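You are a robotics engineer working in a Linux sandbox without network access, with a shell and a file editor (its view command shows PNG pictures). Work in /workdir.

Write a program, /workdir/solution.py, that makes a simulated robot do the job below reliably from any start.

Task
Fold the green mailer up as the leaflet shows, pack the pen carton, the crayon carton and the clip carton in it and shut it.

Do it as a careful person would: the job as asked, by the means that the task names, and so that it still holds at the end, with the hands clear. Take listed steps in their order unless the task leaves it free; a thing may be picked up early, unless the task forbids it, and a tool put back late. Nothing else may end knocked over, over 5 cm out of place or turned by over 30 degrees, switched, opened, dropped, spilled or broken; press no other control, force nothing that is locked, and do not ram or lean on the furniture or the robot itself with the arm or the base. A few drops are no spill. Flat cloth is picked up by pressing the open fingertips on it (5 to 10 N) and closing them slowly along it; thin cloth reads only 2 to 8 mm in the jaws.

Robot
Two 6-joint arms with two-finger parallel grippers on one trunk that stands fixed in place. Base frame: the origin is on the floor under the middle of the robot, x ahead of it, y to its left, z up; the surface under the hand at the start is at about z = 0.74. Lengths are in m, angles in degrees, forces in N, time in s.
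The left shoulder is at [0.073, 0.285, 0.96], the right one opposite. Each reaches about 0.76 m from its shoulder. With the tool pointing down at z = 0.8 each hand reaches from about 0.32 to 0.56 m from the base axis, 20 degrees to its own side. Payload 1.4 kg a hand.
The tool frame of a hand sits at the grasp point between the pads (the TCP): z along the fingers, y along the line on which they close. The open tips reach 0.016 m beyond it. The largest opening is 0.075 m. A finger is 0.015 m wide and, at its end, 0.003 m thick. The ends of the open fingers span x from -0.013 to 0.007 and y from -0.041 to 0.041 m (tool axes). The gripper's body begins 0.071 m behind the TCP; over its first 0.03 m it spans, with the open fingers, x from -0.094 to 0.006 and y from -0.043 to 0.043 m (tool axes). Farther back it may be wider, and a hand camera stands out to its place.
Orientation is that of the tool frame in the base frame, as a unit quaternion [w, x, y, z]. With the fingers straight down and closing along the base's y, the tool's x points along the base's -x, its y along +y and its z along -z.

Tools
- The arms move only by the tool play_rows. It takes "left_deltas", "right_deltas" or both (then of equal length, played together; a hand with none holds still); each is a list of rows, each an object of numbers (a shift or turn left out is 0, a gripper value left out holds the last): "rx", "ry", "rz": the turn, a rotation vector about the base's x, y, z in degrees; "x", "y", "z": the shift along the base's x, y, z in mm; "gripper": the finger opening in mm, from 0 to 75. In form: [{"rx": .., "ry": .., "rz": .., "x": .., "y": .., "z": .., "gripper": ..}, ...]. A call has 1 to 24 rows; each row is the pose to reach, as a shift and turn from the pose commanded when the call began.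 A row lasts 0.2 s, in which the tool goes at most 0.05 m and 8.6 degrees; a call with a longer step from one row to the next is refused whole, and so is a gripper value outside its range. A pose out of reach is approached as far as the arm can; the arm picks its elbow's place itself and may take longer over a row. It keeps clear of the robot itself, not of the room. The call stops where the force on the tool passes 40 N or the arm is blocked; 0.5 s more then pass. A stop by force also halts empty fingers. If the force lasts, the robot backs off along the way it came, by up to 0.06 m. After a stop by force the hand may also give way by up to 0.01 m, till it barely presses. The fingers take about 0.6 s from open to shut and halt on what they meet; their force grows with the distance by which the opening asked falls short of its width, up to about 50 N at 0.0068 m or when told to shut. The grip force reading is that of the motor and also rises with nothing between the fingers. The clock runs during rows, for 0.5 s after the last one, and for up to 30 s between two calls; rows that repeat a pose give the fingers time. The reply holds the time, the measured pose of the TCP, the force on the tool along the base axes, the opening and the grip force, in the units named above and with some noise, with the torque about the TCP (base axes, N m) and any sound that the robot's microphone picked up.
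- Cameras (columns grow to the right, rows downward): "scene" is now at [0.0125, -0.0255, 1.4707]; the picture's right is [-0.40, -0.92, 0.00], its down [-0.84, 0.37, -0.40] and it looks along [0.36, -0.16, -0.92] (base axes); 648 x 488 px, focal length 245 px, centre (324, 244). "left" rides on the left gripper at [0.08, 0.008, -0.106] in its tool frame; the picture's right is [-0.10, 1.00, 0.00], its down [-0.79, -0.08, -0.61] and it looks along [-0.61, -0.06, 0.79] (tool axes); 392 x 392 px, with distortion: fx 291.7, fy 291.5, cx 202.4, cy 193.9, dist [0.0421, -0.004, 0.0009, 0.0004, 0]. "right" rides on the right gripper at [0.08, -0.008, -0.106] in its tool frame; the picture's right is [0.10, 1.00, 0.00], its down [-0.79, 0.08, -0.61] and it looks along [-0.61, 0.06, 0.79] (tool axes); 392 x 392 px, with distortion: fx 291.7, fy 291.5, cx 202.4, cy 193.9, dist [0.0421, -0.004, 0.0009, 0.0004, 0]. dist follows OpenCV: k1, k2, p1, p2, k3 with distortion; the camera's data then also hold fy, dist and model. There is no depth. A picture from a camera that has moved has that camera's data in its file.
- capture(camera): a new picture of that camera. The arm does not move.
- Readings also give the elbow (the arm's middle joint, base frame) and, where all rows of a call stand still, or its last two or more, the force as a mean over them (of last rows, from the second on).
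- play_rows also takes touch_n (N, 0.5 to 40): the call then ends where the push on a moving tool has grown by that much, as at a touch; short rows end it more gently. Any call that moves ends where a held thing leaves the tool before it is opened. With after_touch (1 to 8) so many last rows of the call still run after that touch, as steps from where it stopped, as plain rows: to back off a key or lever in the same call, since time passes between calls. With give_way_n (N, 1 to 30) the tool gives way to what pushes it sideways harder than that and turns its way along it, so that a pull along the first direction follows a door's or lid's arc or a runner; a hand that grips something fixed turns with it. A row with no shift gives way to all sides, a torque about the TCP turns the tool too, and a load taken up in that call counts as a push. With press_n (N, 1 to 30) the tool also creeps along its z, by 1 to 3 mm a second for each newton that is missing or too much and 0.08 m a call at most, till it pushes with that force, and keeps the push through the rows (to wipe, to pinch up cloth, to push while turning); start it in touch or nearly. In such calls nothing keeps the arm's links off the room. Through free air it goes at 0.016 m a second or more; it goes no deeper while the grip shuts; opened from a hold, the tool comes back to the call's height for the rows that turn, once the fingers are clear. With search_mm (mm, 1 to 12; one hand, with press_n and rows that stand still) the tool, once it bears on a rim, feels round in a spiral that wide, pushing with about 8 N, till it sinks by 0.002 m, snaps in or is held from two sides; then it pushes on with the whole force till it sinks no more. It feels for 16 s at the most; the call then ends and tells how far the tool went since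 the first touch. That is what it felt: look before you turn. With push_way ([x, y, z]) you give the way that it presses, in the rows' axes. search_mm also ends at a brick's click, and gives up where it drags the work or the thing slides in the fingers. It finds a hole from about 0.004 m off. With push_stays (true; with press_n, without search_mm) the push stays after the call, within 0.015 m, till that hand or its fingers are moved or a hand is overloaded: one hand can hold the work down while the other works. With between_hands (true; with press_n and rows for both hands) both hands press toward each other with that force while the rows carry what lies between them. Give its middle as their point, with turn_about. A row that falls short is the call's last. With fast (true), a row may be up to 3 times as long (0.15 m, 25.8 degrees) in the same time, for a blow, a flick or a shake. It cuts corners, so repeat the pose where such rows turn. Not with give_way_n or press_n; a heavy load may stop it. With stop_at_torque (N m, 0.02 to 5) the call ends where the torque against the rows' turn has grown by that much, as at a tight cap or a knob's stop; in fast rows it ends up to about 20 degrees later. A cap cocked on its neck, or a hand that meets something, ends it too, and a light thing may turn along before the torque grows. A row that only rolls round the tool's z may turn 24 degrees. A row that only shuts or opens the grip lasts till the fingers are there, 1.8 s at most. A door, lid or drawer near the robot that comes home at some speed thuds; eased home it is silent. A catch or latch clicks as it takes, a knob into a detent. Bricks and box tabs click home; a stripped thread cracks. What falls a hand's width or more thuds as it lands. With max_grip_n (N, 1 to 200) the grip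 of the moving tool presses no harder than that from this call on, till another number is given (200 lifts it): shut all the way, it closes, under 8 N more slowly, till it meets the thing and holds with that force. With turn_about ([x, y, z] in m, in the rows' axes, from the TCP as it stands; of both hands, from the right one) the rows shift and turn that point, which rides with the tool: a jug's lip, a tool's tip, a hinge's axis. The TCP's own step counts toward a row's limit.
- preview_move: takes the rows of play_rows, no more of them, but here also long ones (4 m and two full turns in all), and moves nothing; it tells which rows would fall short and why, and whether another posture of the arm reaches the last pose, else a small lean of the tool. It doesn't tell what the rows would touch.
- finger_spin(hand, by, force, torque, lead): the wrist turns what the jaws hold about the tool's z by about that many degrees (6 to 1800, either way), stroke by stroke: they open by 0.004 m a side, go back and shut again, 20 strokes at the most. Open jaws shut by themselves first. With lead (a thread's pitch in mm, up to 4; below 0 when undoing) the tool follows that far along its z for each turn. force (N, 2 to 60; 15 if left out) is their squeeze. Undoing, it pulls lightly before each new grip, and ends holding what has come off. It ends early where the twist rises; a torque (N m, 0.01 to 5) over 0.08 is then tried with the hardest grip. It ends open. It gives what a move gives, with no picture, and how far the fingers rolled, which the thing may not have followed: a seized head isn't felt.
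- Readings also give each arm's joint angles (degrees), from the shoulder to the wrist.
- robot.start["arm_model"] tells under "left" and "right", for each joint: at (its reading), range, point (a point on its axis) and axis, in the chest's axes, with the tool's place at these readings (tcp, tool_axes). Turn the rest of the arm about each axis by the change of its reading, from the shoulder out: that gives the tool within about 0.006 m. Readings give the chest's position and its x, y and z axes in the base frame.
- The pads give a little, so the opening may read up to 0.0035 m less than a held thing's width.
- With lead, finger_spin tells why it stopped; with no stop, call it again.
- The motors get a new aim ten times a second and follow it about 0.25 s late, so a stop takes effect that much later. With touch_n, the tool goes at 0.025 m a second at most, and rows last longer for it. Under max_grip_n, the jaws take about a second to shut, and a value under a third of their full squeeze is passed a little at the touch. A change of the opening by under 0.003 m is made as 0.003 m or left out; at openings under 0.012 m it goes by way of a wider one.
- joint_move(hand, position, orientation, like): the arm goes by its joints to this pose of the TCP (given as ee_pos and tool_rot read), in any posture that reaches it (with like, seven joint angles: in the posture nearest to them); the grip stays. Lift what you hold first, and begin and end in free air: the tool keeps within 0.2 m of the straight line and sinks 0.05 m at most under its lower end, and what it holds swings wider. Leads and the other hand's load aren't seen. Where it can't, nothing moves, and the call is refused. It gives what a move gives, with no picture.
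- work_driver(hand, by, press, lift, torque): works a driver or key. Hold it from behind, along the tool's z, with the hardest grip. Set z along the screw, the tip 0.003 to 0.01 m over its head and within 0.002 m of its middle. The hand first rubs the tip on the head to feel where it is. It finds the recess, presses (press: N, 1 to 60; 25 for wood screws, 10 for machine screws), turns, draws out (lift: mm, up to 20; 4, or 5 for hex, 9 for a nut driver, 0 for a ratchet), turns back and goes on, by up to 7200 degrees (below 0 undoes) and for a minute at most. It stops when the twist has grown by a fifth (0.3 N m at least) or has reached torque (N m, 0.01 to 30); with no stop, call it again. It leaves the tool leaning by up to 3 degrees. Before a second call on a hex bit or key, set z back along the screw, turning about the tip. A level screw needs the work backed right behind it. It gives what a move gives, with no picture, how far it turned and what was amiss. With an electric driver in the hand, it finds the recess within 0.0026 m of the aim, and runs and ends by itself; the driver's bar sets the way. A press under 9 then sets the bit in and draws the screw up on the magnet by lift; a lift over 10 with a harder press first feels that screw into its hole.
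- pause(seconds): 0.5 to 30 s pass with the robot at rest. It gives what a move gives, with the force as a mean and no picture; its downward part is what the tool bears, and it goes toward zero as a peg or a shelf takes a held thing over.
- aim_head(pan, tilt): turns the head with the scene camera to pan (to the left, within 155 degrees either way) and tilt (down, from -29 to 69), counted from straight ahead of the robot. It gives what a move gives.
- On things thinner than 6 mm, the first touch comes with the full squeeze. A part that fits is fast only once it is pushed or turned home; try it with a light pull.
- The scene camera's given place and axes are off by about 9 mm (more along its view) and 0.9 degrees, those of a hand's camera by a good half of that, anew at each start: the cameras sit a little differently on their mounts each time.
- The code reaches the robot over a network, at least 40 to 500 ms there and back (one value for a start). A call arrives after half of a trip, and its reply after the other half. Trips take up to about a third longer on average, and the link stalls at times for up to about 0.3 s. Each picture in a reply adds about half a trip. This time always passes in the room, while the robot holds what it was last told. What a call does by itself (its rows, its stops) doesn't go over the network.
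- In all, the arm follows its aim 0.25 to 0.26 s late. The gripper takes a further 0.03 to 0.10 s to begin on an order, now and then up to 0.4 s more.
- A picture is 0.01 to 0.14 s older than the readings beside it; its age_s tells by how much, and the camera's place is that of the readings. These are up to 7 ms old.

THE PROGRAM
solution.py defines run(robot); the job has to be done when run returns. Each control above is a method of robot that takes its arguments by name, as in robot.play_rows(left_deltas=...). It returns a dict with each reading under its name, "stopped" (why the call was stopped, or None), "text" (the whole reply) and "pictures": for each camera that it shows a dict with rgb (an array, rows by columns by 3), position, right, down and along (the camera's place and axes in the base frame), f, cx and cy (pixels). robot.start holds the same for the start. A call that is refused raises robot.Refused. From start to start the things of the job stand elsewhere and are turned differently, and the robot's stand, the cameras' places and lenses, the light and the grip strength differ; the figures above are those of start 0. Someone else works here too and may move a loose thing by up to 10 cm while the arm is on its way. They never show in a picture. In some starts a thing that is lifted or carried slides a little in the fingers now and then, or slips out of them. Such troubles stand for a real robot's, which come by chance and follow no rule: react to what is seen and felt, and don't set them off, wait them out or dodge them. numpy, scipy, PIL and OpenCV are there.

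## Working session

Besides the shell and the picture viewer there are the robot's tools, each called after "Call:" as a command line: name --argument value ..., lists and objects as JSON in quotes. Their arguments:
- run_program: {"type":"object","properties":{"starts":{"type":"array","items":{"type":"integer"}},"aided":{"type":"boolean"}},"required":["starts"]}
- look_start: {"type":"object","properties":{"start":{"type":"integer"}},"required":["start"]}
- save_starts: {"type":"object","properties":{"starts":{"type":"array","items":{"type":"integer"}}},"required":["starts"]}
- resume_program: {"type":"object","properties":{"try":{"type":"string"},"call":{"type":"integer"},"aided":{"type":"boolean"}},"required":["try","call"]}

Start 0 reads:
time: 0.0
left_ee_pos: [0.2736, 0.01, 0.9541]
left_tool_rot: [0.004, 0.002, 1.0, -0.002]
left_ft_force: [-0.2, -0.4, 0.5]
left_torque: [-0.01, -0.01, -0.02]
left_gripper_width: 0.0751
left_grasp_force: 0.1
left_joint angles: [48.5, 25.5, 0.0, 79.1, 74.9, 90.2, 48.3]
left_elbow: [0.1479, 0.1999, 1.198]
right_ee_pos: [0.3244, -0.2244, 0.9529]
right_tool_rot: [0.001, 0.0, 1.0, 0.003]
right_ft_force: [-0.2, 0.2, 0.4]
right_torque: [-0.01, -0.04, 0.02]
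right_gripper_width: 0.0751
right_grasp_force: 0.0
right_joint angles: [13.6, 10.0, 0.0, 99.8, 70.0, 89.7, 13.6]
right_elbow: [0.1239, -0.2841, 1.2201]
chest position: [0.0001, 0.0001, 0.96]
chest axes: [[1.0, 0.0, 0.0], [0.0, 1.0, 0.0], [0.0, 0.0, 1.0]]
head pan, tilt: [-23.6, 66.5]
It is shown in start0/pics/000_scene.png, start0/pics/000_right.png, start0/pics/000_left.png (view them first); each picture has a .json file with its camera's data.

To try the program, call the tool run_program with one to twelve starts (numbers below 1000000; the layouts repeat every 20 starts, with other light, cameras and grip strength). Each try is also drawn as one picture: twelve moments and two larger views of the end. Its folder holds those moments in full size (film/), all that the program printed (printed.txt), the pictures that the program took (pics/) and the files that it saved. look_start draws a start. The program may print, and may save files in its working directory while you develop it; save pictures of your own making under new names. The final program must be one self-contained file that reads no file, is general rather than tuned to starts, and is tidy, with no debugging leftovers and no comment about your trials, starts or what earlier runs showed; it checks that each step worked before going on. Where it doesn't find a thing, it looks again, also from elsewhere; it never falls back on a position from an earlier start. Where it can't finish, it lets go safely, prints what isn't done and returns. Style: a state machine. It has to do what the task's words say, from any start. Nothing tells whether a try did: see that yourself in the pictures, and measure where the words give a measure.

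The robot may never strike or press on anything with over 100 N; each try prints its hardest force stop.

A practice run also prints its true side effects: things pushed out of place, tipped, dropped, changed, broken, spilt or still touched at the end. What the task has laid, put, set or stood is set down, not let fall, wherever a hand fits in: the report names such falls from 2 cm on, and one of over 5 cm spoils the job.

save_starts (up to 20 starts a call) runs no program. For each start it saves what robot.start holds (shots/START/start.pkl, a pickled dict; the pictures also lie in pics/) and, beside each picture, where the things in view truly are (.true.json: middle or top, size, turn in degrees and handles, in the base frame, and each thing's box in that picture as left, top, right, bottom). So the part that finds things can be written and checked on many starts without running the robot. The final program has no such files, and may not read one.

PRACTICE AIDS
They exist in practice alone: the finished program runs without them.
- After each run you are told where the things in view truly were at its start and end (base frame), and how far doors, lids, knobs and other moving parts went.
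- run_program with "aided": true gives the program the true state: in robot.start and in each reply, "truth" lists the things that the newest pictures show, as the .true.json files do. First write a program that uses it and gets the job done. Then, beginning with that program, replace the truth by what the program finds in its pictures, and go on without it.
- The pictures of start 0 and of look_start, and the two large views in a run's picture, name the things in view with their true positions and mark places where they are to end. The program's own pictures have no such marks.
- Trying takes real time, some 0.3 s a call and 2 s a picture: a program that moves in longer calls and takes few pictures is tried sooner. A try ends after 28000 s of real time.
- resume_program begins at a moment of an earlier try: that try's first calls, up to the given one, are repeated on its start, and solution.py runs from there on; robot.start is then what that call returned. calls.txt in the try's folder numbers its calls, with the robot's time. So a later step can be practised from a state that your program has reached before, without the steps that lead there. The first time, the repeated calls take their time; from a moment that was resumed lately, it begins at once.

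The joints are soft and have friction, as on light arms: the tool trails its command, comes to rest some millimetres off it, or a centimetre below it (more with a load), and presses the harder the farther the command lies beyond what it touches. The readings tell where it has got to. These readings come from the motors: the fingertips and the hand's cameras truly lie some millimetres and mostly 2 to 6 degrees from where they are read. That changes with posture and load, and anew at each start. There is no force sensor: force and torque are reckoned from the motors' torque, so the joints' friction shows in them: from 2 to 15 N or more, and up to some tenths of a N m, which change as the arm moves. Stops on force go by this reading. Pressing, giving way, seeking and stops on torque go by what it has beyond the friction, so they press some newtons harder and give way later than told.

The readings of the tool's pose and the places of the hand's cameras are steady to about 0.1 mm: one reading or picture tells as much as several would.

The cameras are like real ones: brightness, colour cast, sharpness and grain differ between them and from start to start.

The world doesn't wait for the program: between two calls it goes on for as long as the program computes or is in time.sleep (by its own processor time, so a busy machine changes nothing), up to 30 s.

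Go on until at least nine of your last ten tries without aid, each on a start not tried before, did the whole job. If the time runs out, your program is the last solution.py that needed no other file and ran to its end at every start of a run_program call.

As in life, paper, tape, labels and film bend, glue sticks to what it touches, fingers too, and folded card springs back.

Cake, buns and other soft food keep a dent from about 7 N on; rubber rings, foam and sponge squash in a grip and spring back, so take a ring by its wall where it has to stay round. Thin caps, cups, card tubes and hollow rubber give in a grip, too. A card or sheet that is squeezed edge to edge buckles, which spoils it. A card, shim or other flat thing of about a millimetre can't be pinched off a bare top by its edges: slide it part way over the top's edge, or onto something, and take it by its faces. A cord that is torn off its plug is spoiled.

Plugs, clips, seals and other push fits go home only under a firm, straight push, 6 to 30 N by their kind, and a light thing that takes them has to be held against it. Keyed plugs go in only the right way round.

```bash
cd /workdir; ls -laR . | head -60; cat start0/pics/*.json; nproc; free -g; python3 -c "import numpy, scipy, cv2; print(numpy.__version__, scipy.__version__, cv2.__version__)"; pip list 2>/dev/null
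```

```text
.:
total 16
drwxr-xr-x  4 agent agent 4096 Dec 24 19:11 .
drwxr-xr-x 22 root  root  4096 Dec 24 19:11 ..
drwxr-xr-x  2 agent agent 4096 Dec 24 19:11 pics
drwxr-xr-x  3 agent agent 4096 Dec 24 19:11 start0

./pics:
total 8
drwxr-xr-x 2 agent agent 4096 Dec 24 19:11 .
drwxr-xr-x 4 agent agent 4096 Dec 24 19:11 ..

./start0:
total 12
drwxr-xr-x 3 agent agent 4096 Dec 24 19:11 .
drwxr-xr-x 4 agent agent 4096 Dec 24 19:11 ..
drwxr-xr-x 2 agent agent 4096 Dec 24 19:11 pics

./start0/pics:
total 896
drwxr-xr-x 2 agent agent   4096 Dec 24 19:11 .
drwxr-xr-x 3 agent agent   4096 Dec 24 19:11 ..
-rw-r--r-- 1 agent agent    273 Jan  1  1970 000_left.json
-rw-r--r-- 1 agent agent 237643 Jan  1  1970 000_left.png
-rw-r--r-- 1 agent agent    276 Jan  1  1970 000_right.json
-rw-r--r-- 1 agent agent 235900 Jan  1  1970 000_right.png
-rw-r--r-- 1 agent agent    199 Jan  1  1970 000_scene.json
-rw-r--r-- 1 agent agent 415401 Jan  1  1970 000_scene.png
{"position": [0.1936, 0.0193, 1.06], "right": [0.0995, 0.995, -0.004], "down": [0.7806, -0.0756, 0.6205], "along": [0.6171, -0.0648, -0.7842], "f": 291.7, "cx": 202.4, "cy": 193.9, "fy": 291.5, "dist": [0.0421, -0.004, 0.0009, 0.0004, 0], "model": "radial", "age_s": 0.025}{"position": [0.2443, -0.2323, 1.0583], "right": [-0.0983, 0.9951, 0.0049], "down": [0.7852, 0.0745, 0.6147], "along": [0.6113, 0.0643, -0.7888], "f": 291.7, "cx": 202.4, "cy": 193.9, "fy": 291.5, "dist": [0.0421, -0.004, 0.0009, 0.0004, 0], "model": "radial", "age_s": 0.043}{"position": [0.0125, -0.0255, 1.4707], "right": [-0.3996, -0.9167, 0.0], "down": [-0.8409, 0.3665, -0.3981], "along": [0.365, -0.1591, -0.9173], "f": 245.1, "cx": 324.0, "cy": 244.0, "age_s": 0.045}2
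               total        used        free      shared  buff/cache   available
Mem:               3           0           3           0           0           3
Swap:              0           0           0
2.3.5 1.16.1 4.12.0
```

View /workdir/start0/pics/000_scene.png

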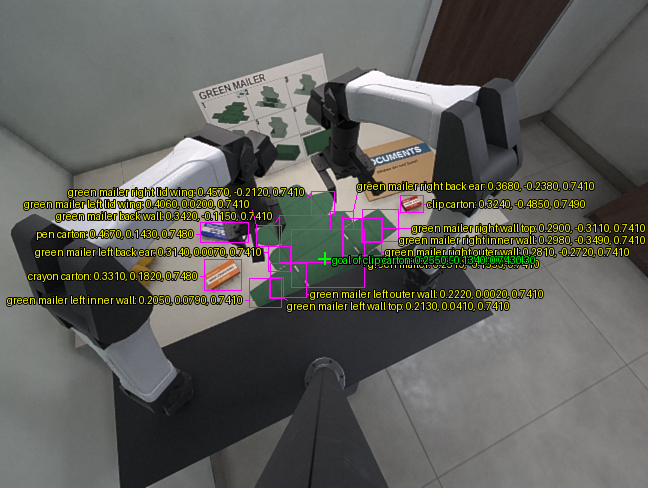

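View /workdir/start0/pics/000_right.png

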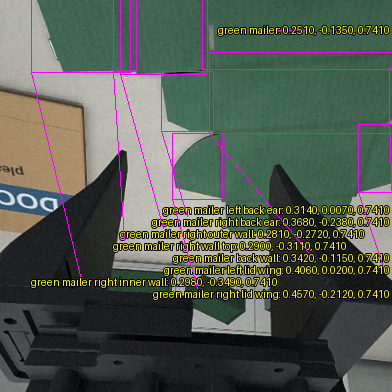

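View /workdir/start0/pics/000_left.png

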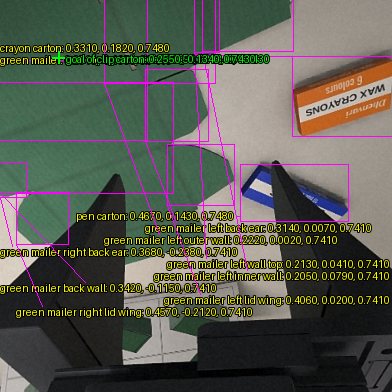

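Call:
save_starts --starts '[0,1,2,3,4,5,6,7,8,9,10,11,12,13,14,15,16,17,18,19]'

```text
shots/0: start.pkl, pics/000_scene.true.json, pics/000_right.true.json, pics/000_left.true.json
shots/1: start.pkl, pics/000_scene.true.json, pics/000_right.true.json, pics/000_left.true.json
shots/2: start.pkl, pics/000_scene.true.json, pics/000_right.true.json, pics/000_left.true.json
shots/3: start.pkl, pics/000_scene.true.json, pics/000_right.true.json, pics/000_left.true.json
shots/4: start.pkl, pics/000_scene.true.json, pics/000_right.true.json, pics/000_left.true.json
shots/5: start.pkl, pics/000_scene.true.json, pics/000_right.true.json, pics/000_left.true.json
shots/6: start.pkl, pics/000_scene.true.json, pics/000_right.true.json, pics/000_left.true.json
shots/7: start.pkl, pics/000_scene.true.json, pics/000_right.true.json, pics/000_left.true.json
shots/8: start.pkl, pics/000_scene.true.json, pics/000_right.true.json, pics/000_left.true.json
shots/9: start.pkl, pics/000_scene.true.json, pics/000_right.true.json, pics/000_left.true.json
shots/10: start.pkl, pics/000_scene.true.json, pics/000_right.true.json, pics/000_left.true.json
shots/11: start.pkl, pics/000_scene.true.json, pics/000_right.true.json, pics/000_left.true.json
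shots/12: start.pkl, pics/000_scene.true.json, pics/000_right.true.json, pics/000_left.true.json
shots/13: start.pkl, pics/000_scene.true.json, pics/000_right.true.json, pics/000_left.true.json
shots/14: start.pkl, pics/000_scene.true.json, pics/000_right.true.json, pics/000_left.true.json
shots/15: start.pkl, pics/000_scene.true.json, pics/000_right.true.json, pics/000_left.true.json
shots/16: start.pkl, pics/000_scene.true.json, pics/000_right.true.json, pics/000_left.true.json
shots/17: start.pkl, pics/000_scene.true.json, pics/000_right.true.json, pics/000_left.true.json
shots/18: start.pkl, pics/000_scene.true.json, pics/000_right.true.json, pics/000_left.true.json
shots/19: start.pkl, pics/000_scene.true.json, pics/000_right.true.json, pics/000_left.true.json
```

```bash
cd /workdir; ls shots/0 shots/0/pics; cat shots/0/pics/000_scene.true.json; python3 -c "
import pickle
d=pickle.load(open('shots/0/start.pkl','rb'))
for k,v in d.items():
    if k=='pictures':
        for c,p in v.items(): print(c,{a:(b if a!='rgb' else b.shape) for a,b in p.items()})
    else: print(k,':',v)
"
```

```text
shots/0:
pics
start.pkl

shots/0/pics:
000_left.json
000_left.png
000_left.true.json
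000_right.json
000_right.png
000_right.true.json
000_scene.json
000_scene.png
000_scene.true.json
{"time_s": 0.0, "things": [{"name": "green mailer", "centre": [0.251, -0.135, 0.741], "size": [0.206, 0.113, 0.003], "yaw": -78.0, "tilt": 0, "foot_top_z": [0.74, 0.743], "box": [291, 229, 364, 287]}, {"name": "pen carton", "centre": [0.467, 0.143, 0.748], "size": [0.15, 0.045, 0.016], "yaw": -126.0, "tilt": 0, "foot_top_z": [0.74, 0.756], "box": [200, 222, 248, 242]}, {"name": "green mailer inside", "top": [0.255, -0.134, 0.743], "size": [0.162, 0.086], "yaw": -78.0}, {"name": "crayon carton", "centre": [0.331, 0.182, 0.748], "size": [0.095, 0.052, 0.016], "yaw": -78.0, "tilt": 0, "foot_top_z": [0.74, 0.756], "box": [204, 259, 241, 290]}, {"name": "clip carton", "centre": [0.324, -0.485, 0.749], "size": [0.062, 0.04, 0.018], "yaw": -90.0, "tilt": 0, "foot_top_z": [0.74, 0.758], "box": [400, 195, 423, 212]}, {"name": "green mailer left back ear", "centre": [0.314, 0.007, 0.741], "handles": [[0.306, 0.025, 0.741]], "moves": "turns", "axis": [0.98, 0.21, 0.0], "pivot": [0.322, -0.018, 0.741], "now": 0.0, "shut_open": [90.0, 0.0], "box": [268, 246, 290, 271]}, {"name": "green mailer right back ear", "centre": [0.368, -0.238, 0.741], "handles": [[0.368, -0.257, 0.741]], "moves": "turns", "axis": [-0.98, -0.21, 0.0], "pivot": [0.364, -0.213, 0.741], "now": 0.0, "shut_open": [90.0, 0.0], "box": [330, 211, 353, 229]}, {"name": "green mailer left outer wall", "centre": [0.222, 0.002, 0.741], "moves": "turns", "axis": [0.98, 0.21, 0.0], "pivot": [0.229, -0.034, 0.741], "now": -0.0, "shut_open": [90.0, 0.0], "box": [270, 263, 306, 297]}, {"name": "green mailer right outer wall", "centre": [0.281, -0.272, 0.741], "moves": "turns", "axis": [-0.98, -0.21, 0.0], "pivot": [0.273, -0.236, 0.741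], "now": -0.0, "shut_open": [90.0, 0.0], "box": [343, 218, 381, 255]}, {"name": "green mailer left wall top", "centre": [0.213, 0.041, 0.741], "moves": "turns", "axis": [0.98, 0.21, 0.0], "pivot": [0.214, 0.037, 0.741], "now": 0.0, "shut_open": [90.0, 0.0], "box": [269, 277, 283, 298]}, {"name": "green mailer left inner wall", "centre": [0.205, 0.079, 0.741], "handles": [[0.199, 0.107, 0.741]], "moves": "turns", "axis": [0.98, 0.21, 0.0], "pivot": [0.213, 0.044, 0.741], "now": 0.0, "shut_open": [90.0, 0.0], "box": [249, 278, 281, 307]}, {"name": "green mailer right wall top", "centre": [0.29, -0.311, 0.741], "moves": "turns", "axis": [-0.98, -0.21, 0.0], "pivot": [0.289, -0.307, 0.741], "now": 0.0, "shut_open": [90.0, 0.0], "box": [361, 218, 382, 242]}, {"name": "green mailer back wall", "centre": [0.342, -0.115, 0.741], "moves": "turns", "axis": [0.21, -0.98, 0.0], "pivot": [0.307, -0.123, 0.741], "now": -0.0, "shut_open": [90.0, 0.0], "box": [279, 215, 342, 262]}, {"name": "green mailer left lid wing", "centre": [0.406, 0.02, 0.741], "handles": [[0.41, 0.051, 0.741]], "moves": "turns", "axis": [0.98, 0.21, 0.0], "pivot": [0.41, -0.006, 0.741], "now": 0.0, "shut_open": [90.0, 0.0], "box": [256, 225, 281, 246]}, {"name": "green mailer right inner wall", "centre": [0.298, -0.349, 0.741], "handles": [[0.304, -0.377, 0.741]], "moves": "turns", "axis": [-0.98, -0.21, 0.0], "pivot": [0.29, -0.314, 0.741], "now": 0.0, "shut_open": [90.0, 0.0], "box": [362, 209, 398, 241]}, {"name": "green mailer right lid wing", "centre": [0.457, -0.212, 0.741], "handles": [[0.473, -0.238, 0.741]], "moves": "turns", "axis": [-0.98, -0.21, 0.0], "pivot": [0.45, -0.186, 0.741], "now": 0.0, "shut_open": [90.0, 0.0], "box": [311, 191, 334, 215]}]}stopped : None
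text : time: 0.0
left_ee_pos: [0.2736, 0.01, 0.9541]
left_tool_rot: [0.004, 0.002, 1.0, -0.002]
left_ft_force: [-0.2, -0.4, 0.5]
left_torque: [-0.01, -0.01, -0.02]
left_gripper_width: 0.0751
left_grasp_force: 0.1
left_joint angles: [48.5, 25.5, 0.0, 79.1, 74.9, 90.2, 48.3]
left_elbow: [0.1479, 0.1999, 1.198]
right_ee_pos: [0.3244, -0.2244, 0.9529]
right_tool_rot: [0.001, 0.0, 1.0, 0.003]
right_ft_force: [-0.2, 0.2, 0.4]
right_torque: [-0.01, -0.04, 0.02]
right_gripper_width: 0.0751
right_grasp_force: 0.0
right_joint angles: [13.6, 10.0, 0.0, 99.8, 70.0, 89.7, 13.6]
right_elbow: [0.1239, -0.2841, 1.2201]
chest position: [0.0001, 0.0001, 0.96]
chest axes: [[1.0, 0.0, 0.0], [0.0, 1.0, 0.0], [0.0, 0.0, 1.0]]
head pan, tilt: [-23.6, 66.5]
time : 0.0
left_ee_pos : [0.2736, 0.01, 0.9541]
left_tool_rot : [0.004, 0.002, 1.0, -0.002]
left_ft_force : [-0.2, -0.4, 0.5]
left_torque : [-0.01, -0.01, -0.02]
left_gripper_width : 0.0751
left_grasp_force : 0.1
left_joint angles : [48.5, 25.5, 0.0, 79.1, 74.9, 90.2, 48.3]
left_elbow : [0.1479, 0.1999, 1.198]
right_ee_pos : [0.3244, -0.2244, 0.9529]
right_tool_rot : [0.001, 0.0, 1.0, 0.003]
right_ft_force : [-0.2, 0.2, 0.4]
right_torque : [-0.01, -0.04, 0.02]
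right_gripper_width : 0.0751
right_grasp_force : 0.0
right_joint angles : [13.6, 10.0, 0.0, 99.8, 70.0, 89.7, 13.6]
right_elbow : [0.1239, -0.2841, 1.2201]
chest position : [0.0001, 0.0001, 0.96]
chest axes : [[1.0, 0.0, 0.0], [0.0, 1.0, 0.0], [0.0, 0.0, 1.0]]
head pan, tilt : [-23.6, 66.5]
scene {'position': array([ 0.0125, -0.0255,  1.4707]), 'right': array([-0.3996, -0.9167,  0.    ]), 'down': array([-0.8409,  0.3665, -0.3981]), 'along': array([ 0.365 , -0.1591, -0.9173]), 'f': 245.1, 'cx': 324.0, 'cy': 244.0, 'age_s': 0.045, 'rgb': (488, 648, 3)}
right {'position': array([ 0.2443, -0.2323,  1.0583]), 'right': array([-0.0983,  0.9951,  0.0049]), 'down': array([0.7852, 0.0745, 0.6147]), 'along': array([ 0.6113,  0.0643, -0.7888]), 'f': 291.7, 'cx': 202.4, 'cy': 193.9, 'fy': 291.5, 'dist': array([ 0.0421, -0.004 ,  0.0009,  0.0004,  0.    ]), 'model': 'radial', 'age_s': 0.043, 'rgb': (392, 392, 3)}
left {'position': array([0.1936, 0.0193, 1.06  ]), 'right': array([ 0.0995,  0.995 , -0.004 ]), 'down': array([ 0.7806, -0.0756,  0.6205]), 'along': array([ 0.6171, -0.0648, -0.7842]), 'f': 291.7, 'cx': 202.4, 'cy': 193.9, 'fy': 291.5, 'dist': array([ 0.0421, -0.004 ,  0.0009,  0.0004,  0.    ]), 'model': 'radial', 'age_s': 0.025, 'rgb': (392, 392, 3)}
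arm_model : {'left': {'at': [48.5, 25.45, 0.0, 79.1, 74.91, 90.23, 48.32], 'range': [[-148.0, 173.0], [-88.0, 118.0], [0.0, 0.0], [2.0, 175.0], [-88.0, 88.0], [2.0, 178.0], [-118.0, 118.0]], 'point': [[0.06, 0.3, -0.0409], [0.0732, 0.285, 0.0], [0.0732, 0.285, 0.0], [0.1484, 0.2, 0.2384], [0.3156, 0.0112, 0.2349], [0.3422, -0.0189, 0.1613], [0.3164, 0.0105, 0.1256]], 'axis': [[0.0, 0.0, -1.0], [0.7489, 0.6627, 0.0], [0.0, 0.0, 0.0], [0.7489, 0.6627, 0.0], [0.7489, 0.6627, 0.0], [0.6626, -0.7489, 0.0094], [-0.0092, 0.0044, 0.9999]], 'slides': [False, False, False, False, False, False, False], 'tcp': [0.2736, 0.0101, -0.0058], 'tool_axes': [[-1.0, 0.003, -0.0093], [0.003, 1.0, -0.0043], [0.0092, -0.0044, -0.9999]]}, 'right': {'at': [13.62, 10.0, 0.0, 99.85, 69.98, 89.69, 13.61], 'range': [[-148.0, 173.0], [-88.0, 118.0], [0.0, 0.0], [2.0, 175.0], [-88.0, 88.0], [2.0, 178.0], [-118.0, 118.0]], 'point': [[0.06, -0.3, -0.0409], [0.0794, -0.2953, 0.0], [0.0794, -0.2953, 0.0], [0.124, -0.2845, 0.26], [0.3678, -0.2254, 0.2333], [0.4064, -0.2161, 0.1594], [0.368, -0.2252, 0.124]], 'axis': [[0.0, 0.0, 1.0], [-0.2354, 0.9719, 0.0], [0.0, 0.0, 0.0], [-0.2354, 0.9719, 0.0], [-0.2354, 0.9719, 0.0], [-0.9719, -0.2354, -0.0031], [0.0017, 0.006, -1.0]], 'slides': [False, False, False, False, False, False, False], 'tcp': [0.3243, -0.2244, -0.0071], 'tool_axes': [[-1.0, -0.0002, -0.0017], [-0.0002, 1.0, 0.006], [0.0017, 0.006, -1.0]]}}
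```

View /workdir/shots/0/pics/000_scene.png

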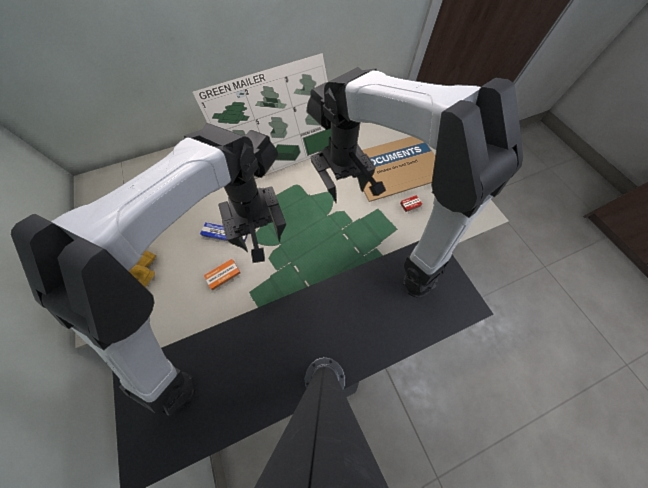

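```bash
cd /workdir; mkdir -p v; python3 -c "
from PIL import Image
for k in range(2):
  W=Image.new('RGB',(4*500,3*330))
  for j in range(10):
    i=k*10+j
    im=Image.open(f'shots/{i}/pics/000_scene.png').crop((74,30,574,360))
    W.paste(im,((j%4)*500,(j//4)*330))
  W.save(f'v/all{k}.png')
im=Image.open('shots/0/pics/000_scene.png').crop((170,40,430,320)).resize((1040,1120),Image.LANCZOS); im.save('v/z0.png')
"
python3 -c "
import json
for i in range(20):
    d=json.load(open(f'shots/{i}/pics/000_scene.true.json'))
    print(i)
    for t in d['things']:
        if 'size' in t: print('   ',t['name'],t.get('centre',t.get('top')),t['size'],t['yaw'])
"
```

```text
0
    green mailer [0.251, -0.135, 0.741] [0.206, 0.113, 0.003] -78.0
    pen carton [0.467, 0.143, 0.748] [0.15, 0.045, 0.016] -126.0
    green mailer inside [0.255, -0.134, 0.743] [0.162, 0.086] -78.0
    crayon carton [0.331, 0.182, 0.748] [0.095, 0.052, 0.016] -78.0
    clip carton [0.324, -0.485, 0.749] [0.062, 0.04, 0.018] -90.0
1
    green mailer [0.28, -0.107, 0.741] [0.206, 0.113, 0.003] -89.0
    pen carton [0.502, 0.19, 0.748] [0.15, 0.045, 0.016] -73.0
    green mailer inside [0.284, -0.107, 0.743] [0.162, 0.086] -89.0
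    crayon carton [0.33, 0.23, 0.748] [0.095, 0.052, 0.016] -109.0
    clip carton [0.299, -0.44, 0.749] [0.062, 0.04, 0.018] -89.0
2
    green mailer [0.311, 0.058, 0.741] [0.206, 0.113, 0.003] -81.0
    pen carton [0.519, 0.326, 0.748] [0.15, 0.045, 0.016] -116.0
    green mailer inside [0.314, 0.059, 0.743] [0.162, 0.086] -81.0
    crayon carton [0.381, 0.364, 0.748] [0.095, 0.052, 0.016] -89.0
    clip carton [0.38, -0.29, 0.749] [0.062, 0.04, 0.018] -87.0
3
    green mailer [0.359, 0.006, 0.741] [0.206, 0.113, 0.003] -87.0
    pen carton [0.6, 0.289, 0.748] [0.15, 0.045, 0.016] -71.0
    green mailer inside [0.363, 0.006, 0.743] [0.162, 0.086] -87.0
    crayon carton [0.398, 0.34, 0.748] [0.095, 0.052, 0.016] -80.0
    clip carton [0.422, -0.344, 0.749] [0.062, 0.04, 0.018] -72.0
4
    green mailer [0.368, 0.064, 0.741] [0.206, 0.113, 0.003] -85.0
    pen carton [0.607, 0.337, 0.748] [0.15, 0.045, 0.016] -65.0
    green mailer inside [0.372, 0.064, 0.743] [0.162, 0.086] -85.0
    crayon carton [0.433, 0.381, 0.748] [0.095, 0.052, 0.016] -100.0
    clip carton [0.434, -0.288, 0.749] [0.062, 0.04, 0.018] -73.0
5
    green mailer [0.351, -0.099, 0.741] [0.206, 0.113, 0.003] -91.0
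    pen carton [0.555, 0.154, 0.748] [0.15, 0.045, 0.016] -116.0
    green mailer inside [0.355, -0.1, 0.743] [0.162, 0.086] -91.0
    crayon carton [0.366, 0.229, 0.748] [0.095, 0.052, 0.016] -93.0
    clip carton [0.36, -0.447, 0.749] [0.062, 0.04, 0.018] -84.0
6
    green mailer [0.314, -0.077, 0.741] [0.206, 0.113, 0.003] -109.0
    pen carton [0.561, 0.159, 0.748] [0.15, 0.045, 0.016] -116.0
    green mailer inside [0.318, -0.079, 0.743] [0.162, 0.086] -109.0
    crayon carton [0.385, 0.24, 0.748] [0.095, 0.052, 0.016] -90.0
    clip carton [0.375, -0.431, 0.749] [0.062, 0.04, 0.018] -88.0
7
    green mailer [0.343, -0.058, 0.741] [0.206, 0.113, 0.003] -88.0
    pen carton [0.587, 0.24, 0.748] [0.15, 0.045, 0.016] -112.0
    green mailer inside [0.347, -0.058, 0.743] [0.162, 0.086] -88.0
    crayon carton [0.41, 0.269, 0.748] [0.095, 0.052, 0.016] -100.0
    clip carton [0.397, -0.392, 0.749] [0.062, 0.04, 0.018] -79.0
8
    green mailer [0.373, -0.047, 0.741] [0.206, 0.113, 0.003] -86.0
    pen carton [0.566, 0.187, 0.748] [0.15, 0.045, 0.016] -64.0
    green mailer inside [0.377, -0.047, 0.743] [0.162, 0.086] -86.0
    crayon carton [0.404, 0.281, 0.748] [0.095, 0.052, 0.016] -97.0
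    clip carton [0.422, -0.38, 0.749] [0.062, 0.04, 0.018] -116.0
9
    green mailer [0.443, -0.155, 0.741] [0.206, 0.113, 0.003] -96.0
    pen carton [0.658, 0.149, 0.748] [0.15, 0.045, 0.016] -81.0
    green mailer inside [0.447, -0.155, 0.743] [0.162, 0.086] -96.0
    crayon carton [0.446, 0.18, 0.748] [0.095, 0.052, 0.016] -109.0
    clip carton [0.455, -0.49, 0.749] [0.062, 0.04, 0.018] -90.0
10
    green mailer [0.284, -0.033, 0.741] [0.206, 0.113, 0.003] -88.0
    pen carton [0.463, 0.249, 0.748] [0.15, 0.045, 0.016] -119.0
    green mailer inside [0.288, -0.033, 0.743] [0.162, 0.086] -88.0
    crayon carton [0.335, 0.29, 0.748] [0.095, 0.052, 0.016] -90.0
    clip carton [0.304, -0.386, 0.749] [0.062, 0.04, 0.018] -87.0
11
    green mailer [0.285, -0.03, 0.741] [0.206, 0.113, 0.003] -92.0
    pen carton [0.497, 0.201, 0.748] [0.15, 0.045, 0.016] -116.0
    green mailer inside [0.289, -0.031, 0.743] [0.162, 0.086] -92.0
    crayon carton [0.335, 0.29, 0.748] [0.095, 0.052, 0.016] -90.0
    clip carton [0.306, -0.395, 0.749] [0.062, 0.04, 0.018] -78.0
12
    green mailer [0.339, -0.076, 0.741] [0.206, 0.113, 0.003] -98.0
    pen carton [0.523, 0.197, 0.748] [0.15, 0.045, 0.016] -97.0
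    green mailer inside [0.343, -0.077, 0.743] [0.162, 0.086] -98.0
    crayon carton [0.385, 0.24, 0.748] [0.095, 0.052, 0.016] -90.0
    clip carton [0.381, -0.432, 0.749] [0.062, 0.04, 0.018] -85.0
13
    green mailer [0.344, 0.01, 0.741] [0.206, 0.113, 0.003] -90.0
    pen carton [0.496, 0.235, 0.748] [0.15, 0.045, 0.016] -101.0
    green mailer inside [0.348, 0.01, 0.743] [0.162, 0.086] -90.0
    crayon carton [0.382, 0.333, 0.748] [0.095, 0.052, 0.016] -97.0
    clip carton [0.391, -0.336, 0.749] [0.062, 0.04, 0.018] -61.0
14
    green mailer [0.297, -0.086, 0.741] [0.206, 0.113, 0.003] -106.0
    pen carton [0.503, 0.195, 0.748] [0.15, 0.045, 0.016] -121.0
    green mailer inside [0.3, -0.087, 0.743] [0.162, 0.086] -106.0
    crayon carton [0.379, 0.233, 0.748] [0.095, 0.052, 0.016] -99.0
    clip carton [0.37, -0.437, 0.749] [0.062, 0.04, 0.018] -91.0
15
    green mailer [0.338, -0.034, 0.741] [0.206, 0.113, 0.003] -83.0
    pen carton [0.5, 0.227, 0.748] [0.15, 0.045, 0.016] -115.0
    green mailer inside [0.342, -0.033, 0.743] [0.162, 0.086] -83.0
    crayon carton [0.373, 0.29, 0.748] [0.095, 0.052, 0.016] -94.0
    clip carton [0.347, -0.385, 0.749] [0.062, 0.04, 0.018] -87.0
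16
    green mailer [0.273, 0.012, 0.741] [0.206, 0.113, 0.003] -108.0
    pen carton [0.46, 0.256, 0.748] [0.15, 0.045, 0.016] -74.0
    green mailer inside [0.277, 0.01, 0.743] [0.162, 0.086] -108.0
    crayon carton [0.335, 0.34, 0.748] [0.095, 0.052, 0.016] -90.0
    clip carton [0.322, -0.337, 0.749] [0.062, 0.04, 0.018] -96.0
17
    green mailer [0.393, -0.078, 0.741] [0.206, 0.113, 0.003] -90.0
    pen carton [0.544, 0.161, 0.748] [0.15, 0.045, 0.016] -101.0
    green mailer inside [0.397, -0.078, 0.743] [0.162, 0.086] -90.0
    crayon carton [0.435, 0.24, 0.748] [0.095, 0.052, 0.016] -90.0
    clip carton [0.405, -0.431, 0.749] [0.062, 0.04, 0.018] -60.0
18
    green mailer [0.39, -0.095, 0.741] [0.206, 0.113, 0.003] -96.0
    pen carton [0.6, 0.179, 0.748] [0.15, 0.045, 0.016] -52.0
    green mailer inside [0.394, -0.095, 0.743] [0.162, 0.086] -96.0
    crayon carton [0.48, 0.226, 0.748] [0.095, 0.052, 0.016] -89.0
    clip carton [0.448, -0.433, 0.749] [0.062, 0.04, 0.018] -82.0
19
    green mailer [0.271, -0.072, 0.741] [0.206, 0.113, 0.003] -96.0
    pen carton [0.46, 0.132, 0.748] [0.15, 0.045, 0.016] -116.0
    green mailer inside [0.275, -0.073, 0.743] [0.162, 0.086] -96.0
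    crayon carton [0.335, 0.24, 0.748] [0.095, 0.052, 0.016] -90.0
    clip carton [0.324, -0.437, 0.749] [0.062, 0.04, 0.018] -90.0
```

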